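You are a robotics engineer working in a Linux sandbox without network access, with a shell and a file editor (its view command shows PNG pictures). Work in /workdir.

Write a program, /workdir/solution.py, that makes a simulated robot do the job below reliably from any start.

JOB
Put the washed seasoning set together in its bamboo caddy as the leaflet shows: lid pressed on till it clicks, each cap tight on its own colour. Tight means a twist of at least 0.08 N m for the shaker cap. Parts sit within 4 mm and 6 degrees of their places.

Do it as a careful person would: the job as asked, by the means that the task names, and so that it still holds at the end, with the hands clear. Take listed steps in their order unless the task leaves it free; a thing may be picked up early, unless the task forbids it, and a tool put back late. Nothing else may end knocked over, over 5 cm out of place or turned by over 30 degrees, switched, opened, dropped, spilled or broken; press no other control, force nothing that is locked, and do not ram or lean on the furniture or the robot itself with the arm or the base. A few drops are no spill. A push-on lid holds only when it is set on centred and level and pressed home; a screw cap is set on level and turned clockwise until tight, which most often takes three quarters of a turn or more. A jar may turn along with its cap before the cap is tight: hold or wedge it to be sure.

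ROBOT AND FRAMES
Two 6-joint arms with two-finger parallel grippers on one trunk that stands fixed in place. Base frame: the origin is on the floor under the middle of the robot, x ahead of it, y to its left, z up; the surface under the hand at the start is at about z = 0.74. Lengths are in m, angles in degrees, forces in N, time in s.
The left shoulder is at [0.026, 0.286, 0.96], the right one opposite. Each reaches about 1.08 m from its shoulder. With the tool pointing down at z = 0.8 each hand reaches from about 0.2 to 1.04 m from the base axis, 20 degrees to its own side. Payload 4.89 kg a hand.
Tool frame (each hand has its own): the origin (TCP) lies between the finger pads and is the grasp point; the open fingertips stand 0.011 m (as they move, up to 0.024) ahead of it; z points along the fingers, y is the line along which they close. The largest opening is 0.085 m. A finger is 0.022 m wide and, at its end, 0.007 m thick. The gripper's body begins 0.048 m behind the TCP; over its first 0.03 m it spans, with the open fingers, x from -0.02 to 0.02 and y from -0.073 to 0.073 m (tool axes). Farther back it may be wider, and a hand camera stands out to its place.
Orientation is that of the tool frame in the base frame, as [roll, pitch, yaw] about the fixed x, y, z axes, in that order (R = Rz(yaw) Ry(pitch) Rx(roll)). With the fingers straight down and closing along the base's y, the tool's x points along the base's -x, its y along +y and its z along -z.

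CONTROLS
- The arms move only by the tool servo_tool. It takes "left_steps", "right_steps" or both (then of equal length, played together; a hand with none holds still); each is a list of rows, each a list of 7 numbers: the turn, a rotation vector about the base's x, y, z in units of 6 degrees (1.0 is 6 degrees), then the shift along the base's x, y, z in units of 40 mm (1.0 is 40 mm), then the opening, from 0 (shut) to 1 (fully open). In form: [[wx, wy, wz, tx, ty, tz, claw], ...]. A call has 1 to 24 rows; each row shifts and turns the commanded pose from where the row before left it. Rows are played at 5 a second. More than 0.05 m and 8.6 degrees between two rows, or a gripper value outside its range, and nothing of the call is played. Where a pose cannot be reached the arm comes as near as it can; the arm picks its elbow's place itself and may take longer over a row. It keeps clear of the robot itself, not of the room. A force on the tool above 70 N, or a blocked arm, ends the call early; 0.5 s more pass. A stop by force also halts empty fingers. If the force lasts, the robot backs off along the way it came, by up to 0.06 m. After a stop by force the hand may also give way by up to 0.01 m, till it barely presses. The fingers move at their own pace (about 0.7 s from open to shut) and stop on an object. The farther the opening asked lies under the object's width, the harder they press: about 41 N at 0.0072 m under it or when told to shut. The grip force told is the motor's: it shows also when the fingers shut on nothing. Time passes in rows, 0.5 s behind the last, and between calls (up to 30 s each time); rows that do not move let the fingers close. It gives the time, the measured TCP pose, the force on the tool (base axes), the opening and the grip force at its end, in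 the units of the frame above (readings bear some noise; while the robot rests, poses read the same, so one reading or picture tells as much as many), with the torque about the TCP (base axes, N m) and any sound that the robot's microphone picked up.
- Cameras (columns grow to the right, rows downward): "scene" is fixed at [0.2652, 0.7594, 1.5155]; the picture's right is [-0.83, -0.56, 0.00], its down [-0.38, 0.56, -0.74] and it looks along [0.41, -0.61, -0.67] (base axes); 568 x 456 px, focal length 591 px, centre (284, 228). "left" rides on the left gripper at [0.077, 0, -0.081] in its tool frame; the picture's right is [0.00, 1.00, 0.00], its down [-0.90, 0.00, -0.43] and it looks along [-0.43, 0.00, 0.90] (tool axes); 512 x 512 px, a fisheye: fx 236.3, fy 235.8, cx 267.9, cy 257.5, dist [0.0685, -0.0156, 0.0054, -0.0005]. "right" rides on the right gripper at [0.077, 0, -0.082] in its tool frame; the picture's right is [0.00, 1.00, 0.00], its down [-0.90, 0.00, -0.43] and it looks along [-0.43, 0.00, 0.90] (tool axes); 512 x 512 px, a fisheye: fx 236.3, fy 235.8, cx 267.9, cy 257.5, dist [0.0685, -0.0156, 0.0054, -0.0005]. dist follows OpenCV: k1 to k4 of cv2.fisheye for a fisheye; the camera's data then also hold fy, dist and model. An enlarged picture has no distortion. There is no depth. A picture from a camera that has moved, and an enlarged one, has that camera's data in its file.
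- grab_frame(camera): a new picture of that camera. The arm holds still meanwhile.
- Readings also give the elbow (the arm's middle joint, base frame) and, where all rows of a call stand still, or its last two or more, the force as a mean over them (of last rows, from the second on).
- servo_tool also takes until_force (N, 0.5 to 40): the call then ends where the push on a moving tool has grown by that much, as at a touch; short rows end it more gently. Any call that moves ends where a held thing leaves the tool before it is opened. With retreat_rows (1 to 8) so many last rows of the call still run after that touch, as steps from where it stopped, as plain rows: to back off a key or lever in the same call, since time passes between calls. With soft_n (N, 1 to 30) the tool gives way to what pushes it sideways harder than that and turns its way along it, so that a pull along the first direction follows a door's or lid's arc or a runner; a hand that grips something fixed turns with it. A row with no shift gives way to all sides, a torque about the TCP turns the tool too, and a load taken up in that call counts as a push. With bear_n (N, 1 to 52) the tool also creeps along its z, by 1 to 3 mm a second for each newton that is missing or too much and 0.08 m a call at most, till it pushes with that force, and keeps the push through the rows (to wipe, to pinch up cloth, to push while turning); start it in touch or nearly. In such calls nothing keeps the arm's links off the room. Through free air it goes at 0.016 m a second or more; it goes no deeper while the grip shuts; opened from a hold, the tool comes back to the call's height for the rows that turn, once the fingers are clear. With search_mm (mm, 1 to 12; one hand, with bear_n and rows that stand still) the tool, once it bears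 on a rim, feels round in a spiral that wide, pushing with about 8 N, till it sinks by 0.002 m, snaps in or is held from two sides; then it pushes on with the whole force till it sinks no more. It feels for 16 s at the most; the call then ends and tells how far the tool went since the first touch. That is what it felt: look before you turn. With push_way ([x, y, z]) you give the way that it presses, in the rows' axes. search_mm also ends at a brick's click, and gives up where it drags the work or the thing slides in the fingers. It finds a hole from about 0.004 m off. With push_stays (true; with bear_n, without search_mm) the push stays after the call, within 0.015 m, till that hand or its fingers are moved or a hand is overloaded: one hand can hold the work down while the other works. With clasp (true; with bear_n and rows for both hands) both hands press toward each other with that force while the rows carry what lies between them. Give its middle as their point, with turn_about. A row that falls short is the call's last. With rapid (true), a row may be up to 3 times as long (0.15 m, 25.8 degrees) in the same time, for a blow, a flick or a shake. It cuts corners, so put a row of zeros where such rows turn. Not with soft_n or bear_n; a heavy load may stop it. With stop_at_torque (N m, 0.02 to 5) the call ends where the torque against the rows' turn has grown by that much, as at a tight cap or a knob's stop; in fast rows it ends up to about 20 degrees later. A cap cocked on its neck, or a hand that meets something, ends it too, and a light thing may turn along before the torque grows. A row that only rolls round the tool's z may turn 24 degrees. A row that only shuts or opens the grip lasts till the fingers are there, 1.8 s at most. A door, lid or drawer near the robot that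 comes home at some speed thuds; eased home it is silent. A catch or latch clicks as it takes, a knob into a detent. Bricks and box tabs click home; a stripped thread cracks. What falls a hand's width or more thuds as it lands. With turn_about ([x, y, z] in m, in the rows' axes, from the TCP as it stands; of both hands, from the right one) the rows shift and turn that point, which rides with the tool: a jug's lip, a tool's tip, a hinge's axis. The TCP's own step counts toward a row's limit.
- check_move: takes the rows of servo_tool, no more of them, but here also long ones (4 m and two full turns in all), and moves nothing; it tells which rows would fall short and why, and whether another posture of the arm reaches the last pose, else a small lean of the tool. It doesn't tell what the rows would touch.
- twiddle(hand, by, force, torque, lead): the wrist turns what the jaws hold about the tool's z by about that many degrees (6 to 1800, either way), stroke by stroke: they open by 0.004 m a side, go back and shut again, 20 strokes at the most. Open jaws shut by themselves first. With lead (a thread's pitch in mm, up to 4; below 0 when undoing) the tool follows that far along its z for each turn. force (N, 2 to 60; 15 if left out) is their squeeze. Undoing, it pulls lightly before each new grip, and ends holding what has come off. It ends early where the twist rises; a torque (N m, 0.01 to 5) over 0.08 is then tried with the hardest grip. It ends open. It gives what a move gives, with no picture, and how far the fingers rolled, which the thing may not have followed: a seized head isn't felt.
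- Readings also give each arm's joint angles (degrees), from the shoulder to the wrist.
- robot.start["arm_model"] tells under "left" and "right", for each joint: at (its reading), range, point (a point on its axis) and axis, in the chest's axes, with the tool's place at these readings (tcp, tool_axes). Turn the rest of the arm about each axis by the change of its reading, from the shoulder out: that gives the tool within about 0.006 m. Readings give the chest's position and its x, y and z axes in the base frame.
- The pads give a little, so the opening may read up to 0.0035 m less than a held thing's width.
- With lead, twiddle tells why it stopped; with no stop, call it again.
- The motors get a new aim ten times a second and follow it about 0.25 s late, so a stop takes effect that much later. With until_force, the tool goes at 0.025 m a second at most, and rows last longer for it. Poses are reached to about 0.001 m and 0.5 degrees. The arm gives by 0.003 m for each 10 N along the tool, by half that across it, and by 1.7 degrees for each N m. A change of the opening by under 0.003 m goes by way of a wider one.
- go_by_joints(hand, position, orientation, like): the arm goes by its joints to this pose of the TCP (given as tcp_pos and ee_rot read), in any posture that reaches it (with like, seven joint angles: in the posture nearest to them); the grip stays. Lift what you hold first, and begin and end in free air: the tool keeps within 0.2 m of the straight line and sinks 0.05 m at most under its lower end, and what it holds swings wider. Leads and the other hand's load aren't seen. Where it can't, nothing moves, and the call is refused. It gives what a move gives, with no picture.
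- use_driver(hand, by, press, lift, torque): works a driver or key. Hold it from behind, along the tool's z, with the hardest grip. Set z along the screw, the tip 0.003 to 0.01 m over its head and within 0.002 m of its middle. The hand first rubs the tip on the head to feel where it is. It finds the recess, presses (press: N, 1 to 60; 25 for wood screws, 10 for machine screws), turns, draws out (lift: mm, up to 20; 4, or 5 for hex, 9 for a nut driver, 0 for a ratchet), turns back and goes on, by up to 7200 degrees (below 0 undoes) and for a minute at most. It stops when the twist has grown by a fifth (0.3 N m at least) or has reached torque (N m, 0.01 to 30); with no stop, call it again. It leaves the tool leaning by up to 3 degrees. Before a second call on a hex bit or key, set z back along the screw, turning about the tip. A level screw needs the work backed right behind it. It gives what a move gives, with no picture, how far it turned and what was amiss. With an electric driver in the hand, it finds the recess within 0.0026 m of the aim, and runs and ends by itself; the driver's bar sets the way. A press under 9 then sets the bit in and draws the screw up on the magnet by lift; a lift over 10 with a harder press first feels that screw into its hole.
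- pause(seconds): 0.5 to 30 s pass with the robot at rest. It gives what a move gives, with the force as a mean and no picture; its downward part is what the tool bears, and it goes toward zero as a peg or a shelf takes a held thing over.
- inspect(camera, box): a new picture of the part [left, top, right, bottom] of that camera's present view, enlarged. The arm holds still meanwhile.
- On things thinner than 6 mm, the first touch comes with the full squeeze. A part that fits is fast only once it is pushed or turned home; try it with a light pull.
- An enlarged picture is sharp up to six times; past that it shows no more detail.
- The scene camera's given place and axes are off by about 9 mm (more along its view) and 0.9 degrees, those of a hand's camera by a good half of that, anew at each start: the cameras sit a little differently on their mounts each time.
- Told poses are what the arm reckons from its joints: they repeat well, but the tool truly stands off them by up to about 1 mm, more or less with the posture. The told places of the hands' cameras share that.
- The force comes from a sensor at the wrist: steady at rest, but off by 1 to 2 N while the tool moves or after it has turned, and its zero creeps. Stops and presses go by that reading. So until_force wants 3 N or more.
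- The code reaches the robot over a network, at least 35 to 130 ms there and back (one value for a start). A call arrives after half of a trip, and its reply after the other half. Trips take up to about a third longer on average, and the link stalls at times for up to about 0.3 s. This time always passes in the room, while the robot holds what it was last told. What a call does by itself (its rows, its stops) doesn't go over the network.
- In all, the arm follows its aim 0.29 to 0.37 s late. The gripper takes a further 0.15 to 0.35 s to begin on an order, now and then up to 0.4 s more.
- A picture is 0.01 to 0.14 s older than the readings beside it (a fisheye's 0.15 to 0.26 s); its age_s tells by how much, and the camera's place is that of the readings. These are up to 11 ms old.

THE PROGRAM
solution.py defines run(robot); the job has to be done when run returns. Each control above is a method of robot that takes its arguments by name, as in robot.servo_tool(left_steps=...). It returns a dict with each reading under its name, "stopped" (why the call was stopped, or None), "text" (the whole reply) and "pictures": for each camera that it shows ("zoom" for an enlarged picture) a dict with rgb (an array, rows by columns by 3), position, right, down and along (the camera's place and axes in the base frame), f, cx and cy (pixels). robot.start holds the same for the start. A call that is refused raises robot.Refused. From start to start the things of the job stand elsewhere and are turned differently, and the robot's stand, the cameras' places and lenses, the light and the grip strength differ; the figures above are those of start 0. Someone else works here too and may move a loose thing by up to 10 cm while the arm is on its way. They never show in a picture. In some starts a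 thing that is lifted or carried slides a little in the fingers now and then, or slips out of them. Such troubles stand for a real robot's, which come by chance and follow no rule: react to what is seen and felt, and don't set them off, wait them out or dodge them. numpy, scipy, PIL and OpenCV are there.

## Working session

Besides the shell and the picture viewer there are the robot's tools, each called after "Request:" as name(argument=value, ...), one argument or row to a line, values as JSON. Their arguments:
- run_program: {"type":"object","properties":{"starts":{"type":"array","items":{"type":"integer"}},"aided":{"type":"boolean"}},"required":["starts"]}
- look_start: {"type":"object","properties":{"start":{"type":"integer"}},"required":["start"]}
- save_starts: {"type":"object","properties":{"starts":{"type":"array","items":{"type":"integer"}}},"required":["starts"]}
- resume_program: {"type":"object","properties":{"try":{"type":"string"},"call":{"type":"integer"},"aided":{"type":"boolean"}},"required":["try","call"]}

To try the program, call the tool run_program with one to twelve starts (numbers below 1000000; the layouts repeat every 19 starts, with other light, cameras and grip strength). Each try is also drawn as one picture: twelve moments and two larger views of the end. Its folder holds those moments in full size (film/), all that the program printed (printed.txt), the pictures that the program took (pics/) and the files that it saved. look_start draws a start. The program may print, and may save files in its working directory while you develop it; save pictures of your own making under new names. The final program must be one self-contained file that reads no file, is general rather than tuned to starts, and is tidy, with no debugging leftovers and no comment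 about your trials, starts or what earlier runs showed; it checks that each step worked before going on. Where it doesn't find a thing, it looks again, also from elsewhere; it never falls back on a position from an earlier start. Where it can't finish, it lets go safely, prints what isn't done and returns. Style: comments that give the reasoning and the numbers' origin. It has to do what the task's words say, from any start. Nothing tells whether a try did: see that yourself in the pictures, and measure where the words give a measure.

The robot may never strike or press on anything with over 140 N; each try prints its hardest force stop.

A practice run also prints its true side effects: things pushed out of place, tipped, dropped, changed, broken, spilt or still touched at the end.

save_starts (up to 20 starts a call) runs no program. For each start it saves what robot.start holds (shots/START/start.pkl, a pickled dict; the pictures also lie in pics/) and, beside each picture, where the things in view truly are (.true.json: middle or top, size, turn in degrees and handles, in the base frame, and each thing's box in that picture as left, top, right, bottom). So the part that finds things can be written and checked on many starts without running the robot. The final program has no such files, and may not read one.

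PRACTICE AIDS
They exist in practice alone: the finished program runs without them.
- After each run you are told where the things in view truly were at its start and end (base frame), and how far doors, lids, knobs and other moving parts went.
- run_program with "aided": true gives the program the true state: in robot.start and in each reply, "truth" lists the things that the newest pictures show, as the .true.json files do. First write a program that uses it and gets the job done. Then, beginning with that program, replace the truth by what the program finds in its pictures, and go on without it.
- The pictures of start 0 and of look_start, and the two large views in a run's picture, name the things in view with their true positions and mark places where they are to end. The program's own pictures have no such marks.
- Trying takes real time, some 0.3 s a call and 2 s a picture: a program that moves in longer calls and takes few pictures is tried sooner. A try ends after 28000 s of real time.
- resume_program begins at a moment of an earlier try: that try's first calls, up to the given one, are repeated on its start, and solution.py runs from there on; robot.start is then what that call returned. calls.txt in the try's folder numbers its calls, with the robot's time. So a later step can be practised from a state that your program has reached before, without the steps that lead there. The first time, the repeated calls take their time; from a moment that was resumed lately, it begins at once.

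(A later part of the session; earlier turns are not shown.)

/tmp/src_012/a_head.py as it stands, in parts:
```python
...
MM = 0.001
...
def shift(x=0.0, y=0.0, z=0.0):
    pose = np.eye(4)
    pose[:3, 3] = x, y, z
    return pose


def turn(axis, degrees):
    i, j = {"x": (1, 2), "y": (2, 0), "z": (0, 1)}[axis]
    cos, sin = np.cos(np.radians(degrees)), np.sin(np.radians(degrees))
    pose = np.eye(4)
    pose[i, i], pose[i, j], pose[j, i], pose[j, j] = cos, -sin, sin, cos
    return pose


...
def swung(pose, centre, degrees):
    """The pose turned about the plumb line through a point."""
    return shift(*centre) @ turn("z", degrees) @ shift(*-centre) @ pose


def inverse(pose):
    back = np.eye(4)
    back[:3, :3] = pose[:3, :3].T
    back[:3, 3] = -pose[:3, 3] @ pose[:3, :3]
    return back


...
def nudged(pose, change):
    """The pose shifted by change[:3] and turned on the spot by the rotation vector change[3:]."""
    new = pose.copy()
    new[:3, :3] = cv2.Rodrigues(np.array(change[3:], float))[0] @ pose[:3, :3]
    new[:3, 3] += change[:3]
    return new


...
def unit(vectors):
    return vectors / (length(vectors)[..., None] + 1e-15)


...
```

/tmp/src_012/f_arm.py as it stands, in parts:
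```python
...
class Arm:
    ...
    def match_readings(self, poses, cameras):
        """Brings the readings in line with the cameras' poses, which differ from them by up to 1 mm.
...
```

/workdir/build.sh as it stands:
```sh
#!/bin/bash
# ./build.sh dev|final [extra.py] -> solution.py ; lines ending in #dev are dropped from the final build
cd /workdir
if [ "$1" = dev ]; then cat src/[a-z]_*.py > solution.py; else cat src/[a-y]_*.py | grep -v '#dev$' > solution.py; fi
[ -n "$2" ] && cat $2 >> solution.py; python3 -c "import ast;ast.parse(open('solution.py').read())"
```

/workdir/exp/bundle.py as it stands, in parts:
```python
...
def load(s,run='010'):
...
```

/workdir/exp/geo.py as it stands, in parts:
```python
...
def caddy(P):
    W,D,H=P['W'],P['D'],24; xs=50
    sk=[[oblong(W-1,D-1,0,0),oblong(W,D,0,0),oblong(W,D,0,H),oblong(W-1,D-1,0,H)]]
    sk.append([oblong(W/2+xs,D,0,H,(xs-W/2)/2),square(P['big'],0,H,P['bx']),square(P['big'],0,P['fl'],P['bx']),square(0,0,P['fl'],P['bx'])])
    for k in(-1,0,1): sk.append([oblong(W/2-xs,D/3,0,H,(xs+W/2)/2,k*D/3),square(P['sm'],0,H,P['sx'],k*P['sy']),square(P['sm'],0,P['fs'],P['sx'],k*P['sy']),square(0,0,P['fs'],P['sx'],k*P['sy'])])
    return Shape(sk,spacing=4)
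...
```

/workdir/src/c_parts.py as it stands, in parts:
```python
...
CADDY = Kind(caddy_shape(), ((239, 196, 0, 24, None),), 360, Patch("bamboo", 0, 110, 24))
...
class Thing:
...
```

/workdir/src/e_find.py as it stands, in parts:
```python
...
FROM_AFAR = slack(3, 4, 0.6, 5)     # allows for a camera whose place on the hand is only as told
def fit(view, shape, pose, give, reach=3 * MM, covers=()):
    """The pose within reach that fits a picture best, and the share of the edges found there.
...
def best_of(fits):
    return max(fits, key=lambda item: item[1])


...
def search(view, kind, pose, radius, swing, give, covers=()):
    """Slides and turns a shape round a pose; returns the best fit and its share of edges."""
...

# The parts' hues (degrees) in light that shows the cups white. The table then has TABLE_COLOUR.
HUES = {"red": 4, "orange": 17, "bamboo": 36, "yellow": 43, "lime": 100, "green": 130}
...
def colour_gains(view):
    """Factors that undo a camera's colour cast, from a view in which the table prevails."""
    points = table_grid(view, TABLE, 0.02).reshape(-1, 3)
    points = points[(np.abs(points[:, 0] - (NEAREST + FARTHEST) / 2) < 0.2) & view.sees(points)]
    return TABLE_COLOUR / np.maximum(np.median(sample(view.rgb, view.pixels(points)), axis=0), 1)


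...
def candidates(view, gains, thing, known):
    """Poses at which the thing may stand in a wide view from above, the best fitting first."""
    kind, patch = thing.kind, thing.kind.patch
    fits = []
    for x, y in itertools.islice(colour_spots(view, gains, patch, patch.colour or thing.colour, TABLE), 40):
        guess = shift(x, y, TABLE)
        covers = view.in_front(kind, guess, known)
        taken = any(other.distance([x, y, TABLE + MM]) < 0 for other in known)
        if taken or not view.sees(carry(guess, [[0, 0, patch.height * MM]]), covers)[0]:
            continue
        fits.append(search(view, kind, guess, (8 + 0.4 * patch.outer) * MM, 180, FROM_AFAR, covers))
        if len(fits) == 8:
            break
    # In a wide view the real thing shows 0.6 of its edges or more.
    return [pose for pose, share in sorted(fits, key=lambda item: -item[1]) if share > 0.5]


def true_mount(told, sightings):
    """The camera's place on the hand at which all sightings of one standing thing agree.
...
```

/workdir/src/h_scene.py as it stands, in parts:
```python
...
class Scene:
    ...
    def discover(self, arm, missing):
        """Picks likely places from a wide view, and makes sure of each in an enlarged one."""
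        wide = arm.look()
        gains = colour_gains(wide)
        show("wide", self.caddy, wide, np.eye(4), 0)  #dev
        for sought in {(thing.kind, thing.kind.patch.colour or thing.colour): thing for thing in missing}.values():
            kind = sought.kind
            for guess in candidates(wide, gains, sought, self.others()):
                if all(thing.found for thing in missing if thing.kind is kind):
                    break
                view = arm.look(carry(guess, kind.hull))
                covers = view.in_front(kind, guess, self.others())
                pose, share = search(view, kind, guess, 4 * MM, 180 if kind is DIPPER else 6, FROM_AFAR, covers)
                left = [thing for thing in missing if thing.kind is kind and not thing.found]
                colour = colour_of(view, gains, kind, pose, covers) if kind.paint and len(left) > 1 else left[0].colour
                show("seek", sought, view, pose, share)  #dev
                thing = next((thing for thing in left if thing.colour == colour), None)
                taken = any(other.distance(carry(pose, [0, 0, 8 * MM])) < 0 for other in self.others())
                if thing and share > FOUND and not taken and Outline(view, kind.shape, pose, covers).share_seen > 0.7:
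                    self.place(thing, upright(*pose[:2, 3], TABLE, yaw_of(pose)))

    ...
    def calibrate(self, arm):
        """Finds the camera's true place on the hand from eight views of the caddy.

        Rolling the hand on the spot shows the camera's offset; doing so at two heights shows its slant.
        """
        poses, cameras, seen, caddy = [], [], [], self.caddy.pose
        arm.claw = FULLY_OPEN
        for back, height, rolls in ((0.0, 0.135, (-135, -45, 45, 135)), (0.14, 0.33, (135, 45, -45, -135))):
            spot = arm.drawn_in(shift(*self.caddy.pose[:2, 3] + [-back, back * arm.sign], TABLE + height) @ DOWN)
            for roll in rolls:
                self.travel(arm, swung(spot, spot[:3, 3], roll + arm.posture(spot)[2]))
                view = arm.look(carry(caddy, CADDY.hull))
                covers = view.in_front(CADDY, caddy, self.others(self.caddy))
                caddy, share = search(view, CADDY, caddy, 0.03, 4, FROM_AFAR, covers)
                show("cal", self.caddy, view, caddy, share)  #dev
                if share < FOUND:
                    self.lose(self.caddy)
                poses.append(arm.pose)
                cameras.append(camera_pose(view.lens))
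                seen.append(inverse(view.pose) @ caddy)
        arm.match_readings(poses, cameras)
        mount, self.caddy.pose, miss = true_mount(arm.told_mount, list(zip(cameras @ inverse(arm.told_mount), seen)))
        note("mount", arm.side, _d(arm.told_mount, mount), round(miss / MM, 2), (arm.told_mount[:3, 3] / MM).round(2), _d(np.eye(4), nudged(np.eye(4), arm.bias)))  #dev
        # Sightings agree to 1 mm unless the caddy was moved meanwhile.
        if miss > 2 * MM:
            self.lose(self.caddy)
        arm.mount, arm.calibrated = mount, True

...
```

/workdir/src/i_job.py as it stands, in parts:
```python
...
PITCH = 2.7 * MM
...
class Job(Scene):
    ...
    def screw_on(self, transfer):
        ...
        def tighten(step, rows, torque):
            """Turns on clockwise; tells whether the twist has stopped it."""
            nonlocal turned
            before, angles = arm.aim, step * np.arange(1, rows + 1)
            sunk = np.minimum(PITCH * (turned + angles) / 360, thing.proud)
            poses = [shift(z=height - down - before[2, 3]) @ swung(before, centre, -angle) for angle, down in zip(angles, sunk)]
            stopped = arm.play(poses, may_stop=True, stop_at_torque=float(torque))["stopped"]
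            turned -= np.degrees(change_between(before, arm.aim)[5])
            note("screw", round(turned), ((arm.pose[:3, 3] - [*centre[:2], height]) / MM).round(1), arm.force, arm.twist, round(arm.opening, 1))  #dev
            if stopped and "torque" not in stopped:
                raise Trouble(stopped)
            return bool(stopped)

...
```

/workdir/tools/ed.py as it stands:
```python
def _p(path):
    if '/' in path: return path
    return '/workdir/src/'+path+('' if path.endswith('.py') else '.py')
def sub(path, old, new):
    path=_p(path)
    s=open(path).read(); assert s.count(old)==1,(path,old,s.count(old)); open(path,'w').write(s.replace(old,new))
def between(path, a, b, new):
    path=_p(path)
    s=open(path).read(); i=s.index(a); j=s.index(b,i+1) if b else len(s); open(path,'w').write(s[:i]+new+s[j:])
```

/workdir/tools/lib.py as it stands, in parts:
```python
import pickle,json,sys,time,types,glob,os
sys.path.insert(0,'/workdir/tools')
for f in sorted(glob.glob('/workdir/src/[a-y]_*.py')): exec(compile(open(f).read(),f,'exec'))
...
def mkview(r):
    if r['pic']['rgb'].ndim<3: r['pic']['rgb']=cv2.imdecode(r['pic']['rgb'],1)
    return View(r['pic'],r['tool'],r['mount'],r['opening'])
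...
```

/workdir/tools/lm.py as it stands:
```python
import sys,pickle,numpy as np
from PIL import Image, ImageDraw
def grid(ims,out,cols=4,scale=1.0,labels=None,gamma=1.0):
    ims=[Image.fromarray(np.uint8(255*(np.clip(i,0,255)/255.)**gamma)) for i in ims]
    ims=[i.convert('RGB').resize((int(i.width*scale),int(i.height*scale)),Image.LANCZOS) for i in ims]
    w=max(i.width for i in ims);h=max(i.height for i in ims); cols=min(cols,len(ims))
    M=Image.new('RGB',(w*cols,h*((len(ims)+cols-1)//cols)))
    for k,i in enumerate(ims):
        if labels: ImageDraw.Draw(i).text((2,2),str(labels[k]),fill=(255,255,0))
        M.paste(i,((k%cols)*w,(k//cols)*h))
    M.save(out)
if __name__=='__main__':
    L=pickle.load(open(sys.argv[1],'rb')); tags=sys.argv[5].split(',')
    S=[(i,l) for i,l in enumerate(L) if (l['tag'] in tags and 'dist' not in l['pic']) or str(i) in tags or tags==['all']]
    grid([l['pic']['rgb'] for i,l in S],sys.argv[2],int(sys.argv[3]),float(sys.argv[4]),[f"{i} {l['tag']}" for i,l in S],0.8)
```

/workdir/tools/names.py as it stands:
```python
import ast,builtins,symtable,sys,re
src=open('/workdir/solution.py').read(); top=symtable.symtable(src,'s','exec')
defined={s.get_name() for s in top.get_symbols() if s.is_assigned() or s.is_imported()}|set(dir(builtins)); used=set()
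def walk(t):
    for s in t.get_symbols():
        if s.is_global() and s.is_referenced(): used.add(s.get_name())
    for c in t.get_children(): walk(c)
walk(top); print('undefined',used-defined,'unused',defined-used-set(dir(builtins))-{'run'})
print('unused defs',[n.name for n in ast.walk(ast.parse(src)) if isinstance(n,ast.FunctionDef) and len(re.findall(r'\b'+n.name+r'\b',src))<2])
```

```bash
cd /workdir && cat > /tmp/e.py <<'E'
import sys; sys.path.insert(0,'/workdir/tools')
from ed import *
sub('i_job','''            sunk = np.minimum(PITCH * (turned + angles) / 360, thing.proud)
            poses = [shift(z=height - down - before[2, 3]) @ swung(before, centre, -angle) for angle, down in zip(angles, sunk)]
''','''            sunk = np.maximum(0, before[2, 3] - height + np.minimum(PITCH * (turned + angles) / 360, thing.proud))
            poses = [shift(z=-down) @ swung(before, centre, -angle) for angle, down in zip(angles, sunk)]
''')
sub('e_find','''# The parts' hues''','''def search_in_depth(view, kind, pose, radius, swing, give, covers=()):
    """The same at several distances. A camera whose place is only as told may be 25 mm off along its view."""
    first, share = best = search(view, kind, pose, radius, swing, give, covers)
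    for nearer in (-8, 8, -16, 16, -24, 24):
        if share > 0.3 and best[1] < 0.85:
            guess = shift(*nearer * MM * unit(view.eye - first[:3, 3])) @ first
            best = best_of([best, search(view, kind, guess, 0.02, 4, give, covers)])
    return best


# The parts' hues''')
sub('e_find','''        fits.append(search(view, kind, guess, (8 + 0.4 * patch.outer) * MM, 180, FROM_AFAR, covers))
''','''        fits.append(way_of_search(kind)(view, kind, guess, (8 + 0.4 * patch.outer) * MM, 180, FROM_AFAR, covers))
''')
sub('e_find','''# The parts' hues''','''def way_of_search(kind):
    """Only the caddy is looked for before the cameras are calibrated."""
    return search_in_depth if kind is CADDY else search


# The parts' hues''')
sub('h_scene','pose, share = search(view, kind, guess, 4 * MM,','pose, share = way_of_search(kind)(view, kind, guess, 4 * MM,')
sub('h_scene','''                caddy, share = search(view, CADDY, caddy, 0.03, 4, FROM_AFAR, covers)
''','''                caddy, share = search_in_depth(view, CADDY, caddy, 0.04, 4, FROM_AFAR, covers)
''')
sub('h_scene','''                seen.append(inverse(view.pose) @ caddy)
        arm.match_readings(poses, cameras)
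        mount, self.caddy.pose, miss = true_mount(arm.told_mount, list(zip(cameras @ inverse(arm.told_mount), seen)))
''','''                seen.append((share, cameras[-1], inverse(view.pose) @ caddy))
        arm.match_readings(poses, cameras)
        # A right fit shows 0.9 of the edges. Up to two poorer ones are left out.
        least = min(0.8, sorted(share for share, _, _ in seen)[2])
        sightings = [(camera @ inverse(arm.told_mount), pose) for share, camera, pose in seen if share >= least]
        mount, self.caddy.pose, miss = true_mount(arm.told_mount, sightings)
''')
E
python3 /tmp/e.py && ./build.sh dev && python3 tools/names.py; export OMP_NUM_THREADS=1 OPENBLAS_NUM_THREADS=1; cat > exp/t3.py <<'E'
exec(open('/workdir/tools/lib.py').read())
rng=np.random.default_rng(int(sys.argv[1]))
for s in sys.argv[2:]:
    R=pickle.load(open(f'/workdir/runs/013_start{s}/views.pkl','rb'))
    out=[];t0=time.time()
    for i in [i for i,r in enumerate(R) if r['tag']=='cal'][:16]:
        r=R[i]; v=mkview(r)
        p,sh=search_in_depth(v,CADDY,r['prior'],0.04,4,FROM_AFAR)
        e=rng.normal(size=3)*[9,9,12]
        q,sq=search_in_depth(v,CADDY,shift(*e*MM)@p@turn('z',rng.normal()),0.04,4,FROM_AFAR)
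        out.append(f"{sh:.2f}/{sq:.2f}"+(f" {e.round()}" if sq<0.85 else ''))
    print(s,' '.join(out),'%.0fs'%(time.time()-t0))
    r=R[0]; out=[]
    true=R[11]['mounts'][0 if r['tool'][1,3]>0 else 1]
    for k in range(6):
        e=np.r_[rng.normal(size=3)*[8,8,13]*MM,np.radians(rng.normal(size=3)*0.7)]
        r['mount']=nudged(true,e); v=mkview(r)
        c=candidates(v,colour_gains(v),Thing('caddy',CADDY),[])
        out.append(f"{e[2]/MM:.0f}:"+(("%.2f"%fit(v,CADDY.shape,c[0],FROM_AFAR)[1]) if c else 'NONE'))
    print('   wide',out)
E
python3 exp/t3.py 1 42 44 53 38 > /tmp/o1 & python3 exp/t3.py 2 40 41 43 46 > /tmp/o2; wait; cat /tmp/o1 /tmp/o2
```

```text
undefined set() unused set()
unused defs ['__getattr__']
42 0.94/0.94 0.92/0.92 0.95/0.95 0.95/0.95 0.94/0.95 0.97/0.97 0.97/0.97 0.90/0.89 0.93/0.93 0.93/0.93 0.94/0.94 0.93/0.94 0.94/0.94 0.94/0.94 0.96/0.97 0.97/0.98 8s
   wide ['3:0.84', '-11:0.84', '-1:0.85', '11:0.84', '11:0.84', '-2:0.84']
44 0.96/0.96 0.93/0.93 0.96/0.96 0.95/0.95 0.97/0.97 0.97/0.97 0.97/0.97 0.98/0.98 0.91/0.91 0.91/0.92 0.92/0.92 0.92/0.92 0.92/0.92 0.92/0.92 0.92/0.92 0.92/0.92 13s
   wide ['26:0.92', '-0:0.92', '8:0.92', '11:0.92', '-6:0.92', '14:0.92']
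53 0.94/0.94 0.93/0.94 0.95/0.95 0.95/0.95 0.98/0.98 0.97/0.98 0.98/0.98 0.99/0.98 0.94/0.94 0.95/0.96 0.95/0.95 0.94/0.95 0.94/0.95 0.95/0.95 0.96/0.97 0.94/0.96 9s
   wide ['0:0.93', '-32:0.94', '-23:0.94', '-12:0.94', '-11:0.94', '-10:0.93']
38 0.95/0.95 0.93/0.93 0.94/0.94 0.95/0.95 0.94/0.87 0.96/0.98 0.97/0.97 0.97/0.86 0.90/0.90 0.95/0.93 0.94/0.94 0.95/0.95 0.90/0.91 0.96/0.95 0.97/0.97 0.94/0.94 10s
   wide ['9:0.93', '-7:0.94', '-9:0.93', '-12:0.93', '9:0.93', '2:0.93']
40 0.95/0.95 0.93/0.93 0.94/0.94 0.95/0.96 0.95/0.95 0.97/0.97 0.97/0.97 0.93/0.93 0.95/0.95 0.96/0.96 0.96/0.96 0.97/0.97 0.97/0.96 0.97/0.97 0.98/0.98 0.95/0.95 8s
   wide ['-20:0.95', '-10:0.94', '5:0.95', '-10:0.95', '19:0.95', '-6:0.95']
41 0.96/0.96 0.94/0.95 0.96/0.95 0.96/0.96 0.97/0.95 0.97/0.97 0.97/0.97 0.97/0.98 0.93/0.93 0.96/0.96 0.94/0.94 0.96/0.96 0.93/0.93 0.96/0.96 0.97/0.96 0.95/0.95 7s
   wide ['-3:0.93', '5:0.92', '-16:0.93', '-3:0.92', '4:0.93', '3:0.92']
43 0.96/0.96 0.95/0.95 0.96/0.96 0.97/0.97 0.98/0.98 0.97/0.97 0.98/0.98 0.99/0.99 0.95/0.95 0.96/0.96 0.96/0.96 0.97/0.97 0.90/0.91 0.97/0.97 0.97/0.98 0.96/0.96 8s
   wide ['-6:0.93', '1:0.92', '19:0.92', '-10:0.93', '4:0.92', '-15:0.93']
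46 0.93/0.93 0.92/0.92 0.94/0.94 0.95/0.95 0.98/0.97 0.98/0.98 0.97/0.96 0.97/0.97 0.94/0.94 0.95/0.95 0.95/0.95 0.96/0.96 0.93/0.93 0.97/0.97 0.97/0.97 0.95/0.95 8s
   wide ['-17:0.94', '6:0.93', '7:0.94', '-11:0.94', '14:0.93', '-13:0.94']
```

```bash
cd /workdir && sed -i 's/if share > 0.3 and best\[1\] < 0.85:/if share > 0.3 and best[1] < 0.9:/' src/e_find.py && ./build.sh dev && cat > tools/sum.py <<'E'
import sys,re,glob,numpy as np
def vec(l):
    m=re.findall(r'\[([-\d\. e]+)\]',l); return np.array(m[0].split(),float) if m else None
for d in sorted(glob.glob(f'/workdir/runs/{sys.argv[1]}_*')):
    if sys.argv[2:] and d.split('start')[-1] not in sys.argv[2:]: continue
    L=open(d+'/log.txt').read().split('\n'); out=[]; turns=[]; last=None
    for l in L:
        n=l.split(' ')[0][1:]; b=l.split('] ',1)[-1].strip()
        if b.startswith('TROUBLE'): out.append(f"{n}:T({b[8:].replace('stopped in ','').replace('; the commanded pose is now the measured one','')[:60]})")
        elif b.startswith('mount') and float(b.split(']')[1].split()[0])>1: out.append(n+':'+b[:70])
        elif re.match(r'v\d+ (held|meas|near)',b):
            sh=float(re.search(r' (\d\.\d\d) ',b).group(1)); v=vec(b)
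            if sh<0.68 and 'near' not in b or sh<0.4 or ('held' in b and (np.abs(v[:3]).max()>2.5 or np.abs(v[3:]).max()>2)): out.append(' '.join(b.split()))
        elif b.startswith('down') and not b.startswith('down 0 True'): out.append(n+':'+' '.join(b.split()[:3]))
        elif b.startswith('slid') and float(b.split()[1])>2.5: out.append(n+':'+b)
        elif b.startswith('screw'): last=b.split()[1]
        elif b.startswith(('PLAN','END')):
            if last: turns.append(last); last=None
        elif b.startswith('review'):
            v=vec(b)
            if v is None or np.hypot(*v[:2])>2.2 or abs(v[2])>1 or np.abs(v[3:]).max()>3.2: out.append(' '.join(b.split()))
        elif b.startswith('!') and 'torque grew' not in b and 'left the tool' not in b and "['heard: snap']" not in b: out.append(n+':'+b[:100])
        elif b.startswith('!') and 'thud' in b: out.append(n+':thud')
        elif 'Traceback' in b: out.append('CRASH')
    print(d.split('/')[-1],'turns',*turns,'|',' | '.join(out))
E
python3 tools/sum.py 013 38 53 40 41 43 46; ls runs/013_start38
```

```text
013_start38 turns 546 543 548 | v44 meas dipper well 0.46 [ 0.7 0.5 0. -0. -0. -0.6] | 114:T(the dipper well is not where it was) | 147:T(row 2 (left hand): the held thing left the tool) | v65 held corner cup 0.94 [-0.2 0.2 4.5 -0.2 -0.4 -0.1]
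013_start40 turns 546 547 546 | v46 meas dipper well 0.14 [ 12.8 2.4 -0. -0. -0. -15. ] | 118:T(the dipper well is not where it was)
013_start41 turns 540 549 508 | 128:down 1 True | v57 meas corner cup 0.22 [14.5 3.4 0. 0. 0. -6.9] | 177:T(the corner cup is not where it was)
013_start43 turns 536 544 552 | 128:down 1 True | v54 meas corner cup 0.19 [-13.8 -3.6 -0. -0. -0. -4.4] | 156:T(the corner cup is not where it was) | 299:down 1 True | 400:down 1 True
013_start46 turns 546 547 545 | 
013_start53 turns 546 548 551 | 77:mount right [  2.6  -2.8 -10.3   0.1   0.3   0.5] 3.49 [ 76.8    0.11  | 77:T(the caddy is not where it was) | 166:down 1 True | v66 meas corner cup 0.41 [ 1.7 8.8 0. 0. 0. 15.8] | 195:T(the corner cup is not where it was) | 394:down 1 True | review red shaker [-0.1 2.4 0. 0. -0. 2.8] | review red cap [-0.2 2.3 -0. -0. 0. -0. ]
calls.txt
film
film.png
log.txt
pics
printed.txt
solution.py
views.pkl
```

Request:
run_program(
  starts=[42,44,45,47,48,49,50,51,52,54,55,57],
)

```text
start 42: the program ran to its end; ended at 782 s after 434 calls; force stops 0; side effects: none; picture: runs/014_start42/film.png
truly, at the start (base frame, m): clear tub middle [0.863, 0.169, 0.776], turned -101.0 degrees; dipper well middle [0.859, -0.208, 0.763], turned 91.0 degrees; corner cup middle [0.856, -0.538, 0.765], turned 156.0 degrees; corner cup middle [0.652, -0.356, 0.765], turned 87.0 degrees; corner cup middle [0.778, -0.407, 0.765], turned 6.0 degrees; corner cup middle [0.948, -0.355, 0.765], turned 115.0 degrees; little dipper middle [0.86, -0.278, 0.77], turned 10.0 degrees; seal frame middle [0.648, 0.229, 0.745], turned -135.0 degrees; chilli shaker middle [0.637, -0.566, 0.78], turned -98.0 degrees; cumin shaker middle [0.651, -0.44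, 0.78], turned 157.0 degrees; peppercorn shaker middle [0.725, -0.255, 0.78], turned -135.0 degrees; tub lid middle [0.738, 0.432, 0.756], turned 77.0 degrees; shaker cap middle [0.647, -0.264, 0.748], turned -8.0 degrees; shaker cap middle [0.58, -0.459, 0.748], turned -136.0 degrees; shaker cap middle [0.93, -0.261, 0.748], turned -21.0 degrees; bamboo caddy middle [0.79, -0.053, 0.752], turned -90.0 degrees
truly, at the end (base frame, m): clear tub middle [0.791, -0.016, 0.784], turned -91.0 degrees; dipper well middle [0.791, -0.016, 0.775], turned 90.0 degrees; corner cup middle [0.824, -0.049, 0.777], turned -91.0 degrees; corner cup middle [0.757, 0.018, 0.777], turned 89.0 degrees; corner cup middle [0.824, 0.017, 0.777], turned -1.0 degrees; corner cup middle [0.757, -0.048, 0.777], turned 179.0 degrees; little dipper middle [0.79, -0.016, 0.788], turned -91.0 degrees; seal frame middle [0.791, -0.016, 0.819], turned 180.0 degrees; chilli shaker middle [0.854, -0.138, 0.788], turned -89.0 degrees; cumin shaker middle [0.79, -0.137, 0.788], turned -179.0 degrees; peppercorn shaker middle [0.725, -0.138, 0.788], turned -90.0 degrees; tub lid middle [0.791, -0.016, 0.834], turned 0.0 degrees; shaker cap middle [0.854, -0.138, 0.825], turned -172.0 degrees; shaker cap middle [0.79, -0.137, 0.825], turned 76.0 degrees; shaker cap middle [0.725, -0.138, 0.825], turned 174.0 degrees

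start 44: the program ran to its end; ended at 834 s after 448 calls; force stops 0; side effects: none; picture: runs/014_start44/film.png
truly, at the start (base frame, m): clear tub middle [0.872, 0.402, 0.776], turned -86.0 degrees; dipper well middle [0.66, 0.546, 0.763], turned -168.0 degrees; corner cup middle [0.815, -0.039, 0.765], turned -119.0 degrees; corner cup middle [0.92, -0.053, 0.765], turned -101.0 degrees; corner cup middle [0.693, -0.141, 0.765], turned -41.0 degrees; corner cup middle [0.963, -0.192, 0.765], turned 40.0 degrees; little dipper middle [0.613, 0.264, 0.77], turned 177.0 degrees; seal frame middle [0.654, 0.38, 0.745], turned -101.0 degrees; chilli shaker middle [0.799, -0.203, 0.78], turned -100.0 degrees; cumin shaker middle [0.754, -0.299, 0.78], turned -22.0 degrees; peppercorn shaker middle [0.685, -0.253, 0.78], turned -106.0 degrees; tub lid middle [0.823, 0.614, 0.756], turned -31.0 degrees; shaker cap middle [0.641, -0.038, 0.748], turned -153.0 degrees; shaker cap middle [0.574, -0.041, 0.748], turned -125.0 degrees; shaker cap middle [0.579, 0.158, 0.748], turned -157.0 degrees; bamboo caddy middle [0.79, 0.147, 0.752], turned -90.0 degrees
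truly, at the end (base frame, m): clear tub middle [0.791, 0.185, 0.784], turned -90.0 degrees; corner cup middle [0.824, 0.152, 0.777], turned -91.0 degrees; corner cup middle [0.757, 0.152, 0.777], turned 179.0 degrees; corner cup middle [0.824, 0.218, 0.777], turned 0.0 degrees; corner cup middle [0.757, 0.219, 0.777], turned 90.0 degrees; little dipper middle [0.79, 0.185, 0.788], turned -91.0 degrees; seal frame middle [0.79, 0.186, 0.819], turned -91.0 degrees; chilli shaker middle [0.855, 0.062, 0.788], turned -89.0 degrees; cumin shaker middle [0.791, 0.062, 0.788], turned 2.0 degrees; peppercorn shaker middle [0.726, 0.063, 0.788], turned -88.0 degrees; tub lid middle [0.791, 0.185, 0.834], turned -91.0 degrees; shaker cap middle [0.855, 0.062, 0.825], turned 42.0 degrees; shaker cap middle [0.791, 0.062, 0.825], turned 71.0 degrees; shaker cap middle [0.726, 0.063, 0.825], turned 28.0 degrees; bamboo caddy middle [0.791, 0.148, 0.752], turned -90.0 degrees
Trouble: the corner cup is not where it was.

start 45: the program ran to its end; ended at 816 s after 454 calls; force stops 0; side effects: none; picture: runs/014_start45/film.png
truly, at the start (base frame, m): clear tub middle [0.86, 0.205, 0.776], turned -94.0 degrees; dipper well middle [0.636, -0.098, 0.763], turned -100.0 degrees; corner cup middle [0.917, -0.235, 0.765], turned 76.0 degrees; corner cup middle [0.581, -0.485, 0.765], turned -68.0 degrees; corner cup middle [0.741, -0.236, 0.765], turned 91.0 degrees; corner cup middle [0.709, -0.351, 0.765], turned 107.0 degrees; little dipper middle [0.79, -0.319, 0.77], turned 82.0 degrees; seal frame middle [0.649, 0.161, 0.745], turned -91.0 degrees; chilli shaker middle [0.781, -0.484, 0.78], turned 171.0 degrees; cumin shaker middle [0.8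, -0.385, 0.78], turned 164.0 degrees; peppercorn shaker middle [0.897, -0.382, 0.78], turned 133.0 degrees; tub lid middle [0.774, 0.438, 0.756], turned -133.0 degrees; shaker cap middle [0.601, -0.308, 0.748], turned -33.0 degrees; shaker cap middle [0.65, -0.025, 0.748], turned -32.0 degrees; shaker cap middle [0.568, -0.124, 0.748], turned 136.0 degrees; bamboo caddy middle [0.79, -0.053, 0.752], turned -90.0 degrees
truly, at the end (base frame, m): clear tub middle [0.79, -0.016, 0.784], turned -91.0 degrees; dipper well middle [0.79, -0.016, 0.775], turned -91.0 degrees; corner cup middle [0.756, -0.048, 0.777], turned 179.0 degrees; corner cup middle [0.823, -0.049, 0.777], turned -91.0 degrees; corner cup middle [0.757, 0.017, 0.777], turned 90.0 degrees; corner cup middle [0.823, 0.017, 0.777], turned 0.0 degrees; little dipper middle [0.79, -0.015, 0.788], turned -91.0 degrees; seal frame middle [0.789, -0.016, 0.819], turned -91.0 degrees; chilli shaker middle [0.854, -0.138, 0.788], turned -180.0 degrees; cumin shaker middle [0.79, -0.138, 0.788], turned -179.0 degrees; peppercorn shaker middle [0.726, -0.137, 0.788], turned -180.0 degrees; tub lid middle [0.79, -0.016, 0.834], turned 179.0 degrees; shaker cap middle [0.854, -0.138, 0.825], turned 163.0 degrees; shaker cap middle [0.79, -0.138, 0.825], turned 173.0 degrees; shaker cap middle [0.726, -0.137, 0.825], turned -44.0 degrees

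start 47: the program ran to its end; ended at 541 s after 341 calls; force stops 0; side effects: none; picture: runs/014_start47/film.png
truly, at the start (base frame, m): clear tub middle [0.841, 0.277, 0.776], turned -69.0 degrees; dipper well middle [0.572, 0.036, 0.763], turned 152.0 degrees; corner cup middle [0.667, -0.328, 0.765], turned -125.0 degrees; corner cup middle [0.838, -0.134, 0.765], turned 51.0 degrees; corner cup middle [0.682, -0.171, 0.765], turned 11.0 degrees; corner cup middle [0.601, -0.05, 0.765], turned 178.0 degrees; little dipper middle [0.932, 0.04, 0.77], turned 89.0 degrees; seal frame middle [0.633, 0.267, 0.745], turned -89.0 degrees; chilli shaker middle [0.845, -0.286, 0.78], turned 41.0 degrees; cumin shaker middle [0.953, -0.314, 0.78], turned 27.0 degrees; peppercorn shaker middle [0.732, -0.495, 0.78], turned 45.0 degrees; tub lid middle [0.677, 0.475, 0.756], turned 106.0 degrees; shaker cap middle [0.932, -0.187, 0.748], turned -161.0 degrees; shaker cap middle [0.563, -0.154, 0.748], turned 100.0 degrees; shaker cap middle [0.581, -0.226, 0.748], turned 67.0 degrees; bamboo caddy middle [0.79, 0.047, 0.752], turned -90.0 degrees
truly, at the end (base frame, m): clear tub middle [0.79, 0.084, 0.784], turned -90.0 degrees; dipper well middle [0.79, 0.084, 0.775], turned 180.0 degrees; corner cup middle [0.823, 0.051, 0.777], turned -90.0 degrees; corner cup middle [0.757, 0.117, 0.777], turned 90.0 degrees; corner cup middle [0.824, 0.117, 0.777], turned 0.0 degrees; corner cup middle [0.757, 0.051, 0.777], turned 180.0 degrees; little dipper middle [0.79, 0.084, 0.788], turned -91.0 degrees; seal frame middle [0.791, 0.084, 0.819], turned -90.0 degrees; chilli shaker middle [0.845, -0.286, 0.78], turned 41.0 degrees; cumin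 shaker middle [0.953, -0.314, 0.78], turned 27.0 degrees; peppercorn shaker middle [0.766, -0.544, 0.761], turned 35.0 degrees; tub lid middle [0.79, 0.084, 0.834], turned 90.0 degrees; shaker cap middle [0.932, -0.187, 0.748], turned -161.0 degrees; shaker cap middle [0.563, -0.154, 0.748], turned 100.0 degrees; shaker cap middle [0.581, -0.226, 0.748], turned 67.0 degrees
Trouble: stopped in row 8 (right hand): the held thing left the tool; the commanded pose is now the measured one.
Stopped, since the green shaker is nowhere to be seen. Not in place: green shaker, yellow shaker, red shaker, green cap, yellow cap, red cap.

start 48: the program ran to its end; ended at 788 s after 466 calls; force stops 0; side effects: none; picture: runs/014_start48/film.png
truly, at the start (base frame, m): clear tub middle [0.864, 0.399, 0.776], turned -91.0 degrees; dipper well middle [0.931, 0.013, 0.763], turned 25.0 degrees; corner cup middle [0.931, -0.074, 0.765], turned -163.0 degrees; corner cup middle [0.752, -0.315, 0.765], turned -90.0 degrees; corner cup middle [0.806, -0.208, 0.765], turned -162.0 degrees; corner cup middle [0.687, -0.182, 0.765], turned 46.0 degrees; little dipper middle [0.653, 0.214, 0.77], turned -170.0 degrees; seal frame middle [0.687, 0.413, 0.745], turned 2.0 degrees; chilli shaker middle [0.562, -0.271, 0.78], turned 35.0 degrees; cumin shaker middle [0.568, -0.065, 0.78], turned -105.0 degrees; peppercorn shaker middle [0.616, 0.098, 0.78], turned -89.0 degrees; tub lid middle [0.659, 0.626, 0.756], turned -142.0 degrees; shaker cap middle [0.773, -0.093, 0.748], turned 42.0 degrees; shaker cap middle [0.933, -0.318, 0.748], turned 178.0 degrees; shaker cap middle [0.593, 0.184, 0.748], turned 18.0 degrees; bamboo caddy middle [0.79, 0.147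, 0.752], turned -90.0 degrees
truly, at the end (base frame, m): clear tub middle [0.791, 0.184, 0.784], turned -90.0 degrees; corner cup middle [0.759, 0.151, 0.777], turned 179.0 degrees; corner cup middle [0.825, 0.217, 0.777], turned 0.0 degrees; corner cup middle [0.758, 0.218, 0.777], turned 90.0 degrees; corner cup middle [0.824, 0.151, 0.777], turned -91.0 degrees; seal frame middle [0.792, 0.185, 0.819], turned 0.0 degrees; chilli shaker middle [0.854, 0.062, 0.788], turned 92.0 degrees; cumin shaker middle [0.79, 0.063, 0.788], turned -89.0 degrees; peppercorn shaker middle [0.726, 0.063, 0.788], turned -89.0 degrees; tub lid middle [0.791, 0.184, 0.834], turned -180.0 degrees; shaker cap middle [0.854, 0.062, 0.825], turned -121.0 degrees; shaker cap middle [0.79, 0.063, 0.825], turned 30.0 degrees; shaker cap middle [0.726, 0.063, 0.825], turned -174.0 degrees; bamboo caddy middle [0.79, 0.148, 0.752], turned -90.0 degrees

start 49: the program ran to its end; ended at 828 s after 453 calls; force stops 0; side effects: none; picture: runs/014_start49/film.png
truly, at the start (base frame, m): clear tub middle [0.8, 0.323, 0.776], turned -95.0 degrees; dipper well middle [0.582, 0.083, 0.763], turned 170.0 degrees; corner cup middle [0.822, -0.074, 0.765], turned -85.0 degrees; corner cup middle [0.931, -0.297, 0.765], turned -86.0 degrees; corner cup middle [0.616, -0.142, 0.765], turned 29.0 degrees; corner cup middle [0.555, -0.312, 0.765], turned 179.0 degrees; little dipper middle [0.558, -0.026, 0.77], turned 82.0 degrees; seal frame middle [0.604, 0.328, 0.745], turned -92.0 degrees; chilli shaker middle [1.01, -0.186, 0.78], turned 85.0 degrees; cumin shaker middle [0.652, -0.325, 0.78], turned 24.0 degrees; peppercorn shaker middle [0.846, -0.413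, 0.78], turned 66.0 degrees; tub lid middle [0.814, 0.555, 0.756], turned -118.0 degrees; shaker cap middle [0.645, -0.012, 0.748], turned 63.0 degrees; shaker cap middle [0.735, -0.104, 0.748], turned -77.0 degrees; shaker cap middle [0.893, -0.15, 0.748], turned -9.0 degrees; bamboo caddy middle [0.79, 0.097, 0.752], turned -90.0 degrees
truly, at the end (base frame, m): clear tub middle [0.796, 0.135, 0.784], turned -93.0 degrees; corner cup middle [0.83, 0.166, 0.777], turned -2.0 degrees; corner cup middle [0.761, 0.103, 0.777], turned 177.0 degrees; corner cup middle [0.764, 0.17, 0.777], turned 88.0 degrees; corner cup middle [0.828, 0.1, 0.777], turned -93.0 degrees; seal frame middle [0.796, 0.135, 0.819], turned -93.0 degrees; chilli shaker middle [0.854, 0.01, 0.788], turned 88.0 degrees; cumin shaker middle [0.79, 0.014, 0.788], turned 88.0 degrees; peppercorn shaker middle [0.726, 0.017, 0.788], turned 88.0 degrees; tub lid middle [0.796, 0.135, 0.834], turned 178.0 degrees; shaker cap middle [0.854, 0.01, 0.825], turned -119.0 degrees; shaker cap middle [0.79, 0.014, 0.825], turned 100.0 degrees; shaker cap middle [0.726, 0.017, 0.825], turned -176.0 degrees
Trouble: the corner cup is not where it was.

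start 50: the program ran to its end; ended at 855 s after 483 calls; force stops 0; side effects: none; picture: runs/014_start50/film.png
truly, at the start (base frame, m): clear tub middle [0.859, 0.317, 0.776], turned -56.0 degrees; dipper well middle [0.678, 0.033, 0.763], turned 56.0 degrees; corner cup middle [0.919, -0.16, 0.765], turned -127.0 degrees; corner cup middle [0.75, -0.471, 0.765], turned 47.0 degrees; corner cup middle [0.816, -0.164, 0.765], turned -174.0 degrees; corner cup middle [0.678, -0.156, 0.765], turned -98.0 degrees; little dipper middle [0.728, -0.28, 0.77], turned -133.0 degrees; seal frame middle [0.657, 0.338, 0.745], turned 74.0 degrees; chilli shaker middle [0.691, -0.374, 0.78], turned 101.0 degrees; cumin shaker middle [0.898, -0.43, 0.78], turned 71.0 degrees; peppercorn shaker middle [0.882, -0.337, 0.78], turned -156.0 degrees; tub lid middle [0.724, 0.555, 0.756], turned -178.0 degrees; shaker cap middle [0.629, -0.066, 0.748], turned -91.0 degrees; shaker cap middle [0.641, -0.269, 0.748], turned -46.0 degrees; shaker cap middle [0.814, -0.253, 0.748], turned 53.0 degrees; bamboo caddy middle [0.84, 0.047, 0.752], turned -90.0 degrees
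truly, at the end (base frame, m): clear tub middle [0.841, 0.084, 0.784], turned -91.0 degrees; dipper well middle [0.841, 0.084, 0.775], turned 89.0 degrees; corner cup middle [0.808, 0.051, 0.777], turned 179.0 degrees; corner cup middle [0.875, 0.116, 0.777], turned 0.0 degrees; corner cup middle [0.81, 0.118, 0.777], turned 89.0 degrees; corner cup middle [0.875, 0.05, 0.777], turned -91.0 degrees; little dipper middle [0.841, 0.085, 0.788], turned -91.0 degrees; seal frame middle [0.841, 0.084, 0.819], turned 90.0 degrees; chilli shaker middle [0.903, -0.039, 0.788], turned 90.0 degrees; cumin shaker middle [0.839, -0.038, 0.788], turned 90.0 degrees; peppercorn shaker middle [0.775, -0.037, 0.788], turned -90.0 degrees; tub lid middle [0.841, 0.084, 0.834], turned 179.0 degrees; shaker cap middle [0.903, -0.039, 0.825], turned 104.0 degrees; shaker cap middle [0.839, -0.038, 0.825], turned 149.0 degrees; shaker cap middle [0.775, -0.037, 0.825], turned -111.0 degrees

start 51: the program ran to its end; ended at 846 s after 478 calls; force stops 0; side effects: none; picture: runs/014_start51/film.png
truly, at the start (base frame, m): clear tub middle [0.787, 0.264, 0.776], turned 90.0 degrees; dipper well middle [0.62, -0.031, 0.763], turned -172.0 degrees; corner cup middle [0.858, -0.14, 0.765], turned -120.0 degrees; corner cup middle [0.801, -0.443, 0.765], turned -78.0 degrees; corner cup middle [0.628, 0.056, 0.765], turned -73.0 degrees; corner cup middle [0.737, -0.228, 0.765], turned 135.0 degrees; little dipper middle [0.59, -0.153, 0.77], turned 170.0 degrees; seal frame middle [0.603, 0.278, 0.745], turned 76.0 degrees; chilli shaker middle [0.618, -0.345, 0.78], turned -73.0 degrees; cumin shaker middle [0.636, -0.095, 0.78], turned -104.0 degrees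; peppercorn shaker middle [0.712, -0.385, 0.78], turned -88.0 degrees; tub lid middle [0.925, 0.47, 0.756], turned 94.0 degrees; shaker cap middle [0.722, -0.127, 0.748], turned 132.0 degrees; shaker cap middle [0.899, -0.33, 0.748], turned -103.0 degrees; shaker cap middle [0.637, -0.452, 0.748], turned -119.0 degrees; bamboo caddy middle [0.79, 0.047, 0.752], turned -90.0 degrees
truly, at the end (base frame, m): clear tub middle [0.789, 0.084, 0.784], turned 89.0 degrees; dipper well middle [0.789, 0.084, 0.775], turned 179.0 degrees; corner cup middle [0.822, 0.05, 0.777], turned -91.0 degrees; corner cup middle [0.757, 0.118, 0.777], turned 89.0 degrees; corner cup middle [0.823, 0.116, 0.777], turned -1.0 degrees; corner cup middle [0.756, 0.051, 0.777], turned 179.0 degrees; seal frame middle [0.789, 0.083, 0.819], turned 89.0 degrees; chilli shaker middle [0.852, -0.038, 0.788], turned -89.0 degrees; cumin shaker middle [0.789, -0.038, 0.788], turned -89.0 degrees; peppercorn shaker middle [0.725, -0.037, 0.788], turned -89.0 degrees; tub lid middle [0.789, 0.084, 0.834], turned 89.0 degrees; shaker cap middle [0.852, -0.038, 0.825], turned -46.0 degrees; shaker cap middle [0.789, -0.038, 0.825], turned 94.0 degrees; shaker cap middle [0.725, -0.037, 0.825], turned 93.0 degrees
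Trouble: the yellow shaker is not where it was.

start 52: the program ran to its end; ended at 873 s after 484 calls; force stops 0; side effects: none; picture: runs/014_start52/film.png
truly, at the start (base frame, m): clear tub middle [0.869, 0.379, 0.776], turned 82.0 degrees; dipper well middle [0.656, 0.079, 0.763], turned -164.0 degrees; corner cup middle [0.734, -0.043, 0.765], turned 172.0 degrees; corner cup middle [0.634, -0.364, 0.765], turned -56.0 degrees; corner cup middle [0.949, -0.149, 0.765], turned -76.0 degrees; corner cup middle [0.793, -0.222, 0.765], turned 99.0 degrees; little dipper middle [0.642, 0.015, 0.77], turned 126.0 degrees; seal frame middle [0.627, 0.361, 0.745], turned -86.0 degrees; chilli shaker middle [0.636, -0.179, 0.78], turned 7.0 degrees; cumin shaker middle [0.59, -0.054, 0.78], turned 169.0 degrees; peppercorn shaker middle [0.773, -0.123, 0.78], turned -15.0 degrees; tub lid middle [0.68, 0.591, 0.756], turned -105.0 degrees; shaker cap middle [0.708, -0.118, 0.748], turned -16.0 degrees; shaker cap middle [0.602, 0.174, 0.748], turned -106.0 degrees; shaker cap middle [0.576, 0.022, 0.748], turned 175.0 degrees; bamboo caddy middle [0.79, 0.147, 0.752], turned -90.0 degrees
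truly, at the end (base frame, m): clear tub middle [0.792, 0.184, 0.784], turned 90.0 degrees; corner cup middle [0.758, 0.151, 0.777], turned 180.0 degrees; corner cup middle [0.825, 0.151, 0.777], turned -90.0 degrees; corner cup middle [0.824, 0.217, 0.777], turned 0.0 degrees; corner cup middle [0.759, 0.217, 0.777], turned 90.0 degrees; seal frame middle [0.791, 0.185, 0.819], turned -90.0 degrees; chilli shaker middle [0.855, 0.061, 0.788], turned 1.0 degrees; cumin shaker middle [0.79, 0.062, 0.788], turned -179.0 degrees; peppercorn shaker middle [0.726, 0.062, 0.788], turned 1.0 degrees; tub lid middle [0.792, 0.184, 0.834], turned 180.0 degrees; shaker cap middle [0.855, 0.061, 0.825], turned -173.0 degrees; shaker cap middle [0.79, 0.062, 0.825], turned 85.0 degrees; shaker cap middle [0.726, 0.062, 0.825], turned -3.0 degrees; bamboo caddy middle [0.79, 0.147, 0.752], turned -90.0 degrees
Trouble: stopped in row 11 (left hand): the held thing left the tool; the commanded pose is now the measured one.

start 54: the program ran to its end; ended at 997 s after 546 calls; force stops 0; side effects: none; picture: runs/014_start54/film.png
truly, at the start (base frame, m): clear tub middle [0.884, 0.3, 0.776], turned 113.0 degrees; dipper well middle [0.612, -0.107, 0.763], turned -21.0 degrees; corner cup middle [0.967, -0.141, 0.765], turned -91.0 degrees; corner cup middle [0.901, -0.441, 0.765], turned 46.0 degrees; corner cup middle [0.866, -0.194, 0.765], turned 96.0 degrees; corner cup middle [0.925, -0.315, 0.765], turned -150.0 degrees; little dipper middle [0.753, -0.151, 0.77], turned -34.0 degrees; seal frame middle [0.655, 0.27, 0.745], turned -95.0 degrees; chilli shaker middle [0.789, -0.223, 0.78], turned -172.0 degrees; cumin shaker middle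 [0.699, -0.117, 0.78], turned -96.0 degrees; peppercorn shaker middle [0.776, -0.312, 0.78], turned -163.0 degrees; tub lid middle [0.749, 0.499, 0.756], turned 22.0 degrees; shaker cap middle [0.646, -0.204, 0.748], turned -34.0 degrees; shaker cap middle [0.721, -0.239, 0.748], turned 116.0 degrees; shaker cap middle [0.621, 0.151, 0.748], turned -35.0 degrees; bamboo caddy middle [0.84, 0.047, 0.752], turned -90.0 degrees
truly, at the end (base frame, m): clear tub middle [0.842, 0.083, 0.784], turned 89.0 degrees; corner cup middle [0.875, 0.115, 0.777], turned -1.0 degrees; corner cup middle [0.808, 0.116, 0.777], turned 90.0 degrees; corner cup middle [0.808, 0.049, 0.777], turned 179.0 degrees; corner cup middle [0.875, 0.049, 0.777], turned -91.0 degrees; little dipper middle [0.843, 0.083, 0.788], turned -92.0 degrees; seal frame middle [0.842, 0.082, 0.819], turned -91.0 degrees; chilli shaker middle [0.903, -0.039, 0.788], turned -179.0 degrees; cumin shaker middle [0.839, -0.039, 0.788], turned -90.0 degrees; peppercorn shaker middle [0.775, -0.038, 0.788], turned -180.0 degrees; tub lid middle [0.842, 0.083, 0.834], turned -1.0 degrees; shaker cap middle [0.903, -0.04, 0.825], turned 162.0 degrees; shaker cap middle [0.839, -0.039, 0.825], turned -28.0 degrees; shaker cap middle [0.775, -0.038, 0.825], turned 131.0 degrees
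Trouble: stopped in row 10 (right hand): the held thing left the tool; the commanded pose is now the measured one.
Trouble: stopped in row 9 (left hand): the held thing left the tool; the commanded pose is now the measured one.
Trouble: stopped in row 1 (left hand): the held thing left the tool; the commanded pose is now the measured one.

start 55: the program ran to its end; ended at 883 s after 495 calls; force stops 0; side effects: none; picture: runs/014_start55/film.png
truly, at the start (base frame, m): clear tub middle [0.805, 0.296, 0.776], turned 79.0 degrees; dipper well middle [0.615, 0.124, 0.763], turned 105.0 degrees; corner cup middle [0.631, -0.022, 0.765], turned -83.0 degrees; corner cup middle [0.833, -0.348, 0.765], turned 116.0 degrees; corner cup middle [0.622, -0.117, 0.765], turned -165.0 degrees; corner cup middle [0.561, -0.284, 0.765], turned 17.0 degrees; little dipper middle [0.932, 0.125, 0.77], turned 165.0 degrees; seal frame middle [0.619, 0.293, 0.745], turned -79.0 degrees; chilli shaker middle [0.716, -0.403, 0.78], turned -68.0 degrees; cumin shaker middle [0.742, -0.224, 0.78], turned -122.0 degrees; peppercorn shaker middle [0.839, -0.229, 0.78], turned -89.0 degrees; tub lid middle [0.772, 0.493, 0.756], turned -146.0 degrees; shaker cap middle [0.721, -0.327, 0.748], turned -109.0 degrees; shaker cap middle [0.633, 0.055, 0.748], turned -84.0 degrees; shaker cap middle [0.537, -0.121, 0.748], turned -128.0 degrees; bamboo caddy middle [0.79, 0.047, 0.752], turned -90.0 degrees
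truly, at the end (base frame, m): clear tub middle [0.789, 0.086, 0.784], turned 90.0 degrees; dipper well middle [0.789, 0.086, 0.775], turned 90.0 degrees; corner cup middle [0.822, 0.052, 0.777], turned -90.0 degrees; corner cup middle [0.756, 0.052, 0.777], turned 180.0 degrees; corner cup middle [0.822, 0.119, 0.777], turned 0.0 degrees; corner cup middle [0.756, 0.119, 0.777], turned 89.0 degrees; little dipper middle [0.791, 0.087, 0.788], turned -104.0 degrees; seal frame middle [0.789, 0.086, 0.819], turned -90.0 degrees; chilli shaker middle [0.853, -0.038, 0.788], turned 2.0 degrees; cumin shaker middle [0.79, -0.038, 0.788], turned -89.0 degrees; peppercorn shaker middle [0.725, -0.038, 0.788], turned -89.0 degrees; tub lid middle [0.789, 0.086, 0.834], turned -180.0 degrees; shaker cap middle [0.853, -0.038, 0.825], turned 104.0 degrees; shaker cap middle [0.79, -0.038, 0.825], turned 97.0 degrees; shaker cap middle [0.725, -0.038, 0.825], turned 68.0 degrees
Trouble: the dipper has to be lined up anew.
Trouble: the dipper has to be lined up anew.
Trouble: the dipper has to be lined up anew.
Trouble: the red shaker is not where it was.

start 57: the program ran to its end; ended at 799 s after 476 calls; force stops 0; side effects: none; picture: runs/014_start57/film.png
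truly, at the start (base frame, m): clear tub middle [0.802, 0.28, 0.776], turned 180.0 degrees; dipper well middle [0.622, -0.039, 0.763], turned 126.0 degrees; corner cup middle [0.564, -0.121, 0.765], turned 146.0 degrees; corner cup middle [0.642, -0.469, 0.765], turned -57.0 degrees; corner cup middle [0.73, -0.144, 0.765], turned 11.0 degrees; corner cup middle [0.951, -0.285, 0.765], turned -19.0 degrees; little dipper middle [0.611, 0.061, 0.77], turned 145.0 degrees; seal frame middle [0.627, 0.257, 0.745], turned -92.0 degrees; chilli shaker middle [0.632, -0.359, 0.78], turned 163.0 degrees; cumin shaker middle [0.761, -0.319, 0.78], turned 66.0 degrees; peppercorn shaker middle [0.684, -0.23, 0.78], turned -66.0 degrees; tub lid middle [0.719, 0.482, 0.756], turned -5.0 degrees; shaker cap middle [0.586, -0.21, 0.748], turned 61.0 degrees; shaker cap middle [0.603, 0.119, 0.748], turned 46.0 degrees; shaker cap middle [0.825, -0.202, 0.748], turned 31.0 degrees; bamboo caddy middle [0.79, 0.047, 0.752], turned -90.0 degrees
truly, at the end (base frame, m): clear tub middle [0.79, 0.084, 0.784], turned 180.0 degrees; corner cup middle [0.756, 0.052, 0.777], turned 179.0 degrees; corner cup middle [0.823, 0.051, 0.777], turned -90.0 degrees; corner cup middle [0.824, 0.117, 0.777], turned 0.0 degrees; corner cup middle [0.757, 0.118, 0.777], turned 89.0 degrees; seal frame middle [0.79, 0.085, 0.819], turned -91.0 degrees; chilli shaker middle [0.632, -0.359, 0.78], turned 163.0 degrees; cumin shaker middle [0.79, -0.038, 0.788], turned 89.0 degrees; peppercorn shaker middle [0.726, -0.039, 0.788], turned -90.0 degrees; tub lid middle [0.79, 0.084, 0.834], turned -1.0 degrees; shaker cap middle [0.586, -0.21, 0.748], turned 61.0 degrees; shaker cap middle [0.603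, 0.119, 0.748], turned 46.0 degrees
Trouble: the yellow shaker has slipped out.
Trouble: the fingers missed the yellow shaker.
Trouble: the yellow shaker is not where it was.
Trouble: the fingers missed the yellow shaker.
Trouble: the fingers missed the yellow shaker.
Trouble: the fingers missed the yellow shaker.
Trouble: the yellow shaker is not where it was.
Trouble: the yellow shaker is not where it was.
Trouble: the yellow shaker is not where it was.
Trouble: the yellow shaker is not where it was.
Trouble: the yellow shaker is not where it was.
Stopped, since ten tries at one step have failed. Not in place: yellow shaker, red shaker, green cap, yellow cap, red cap.
```

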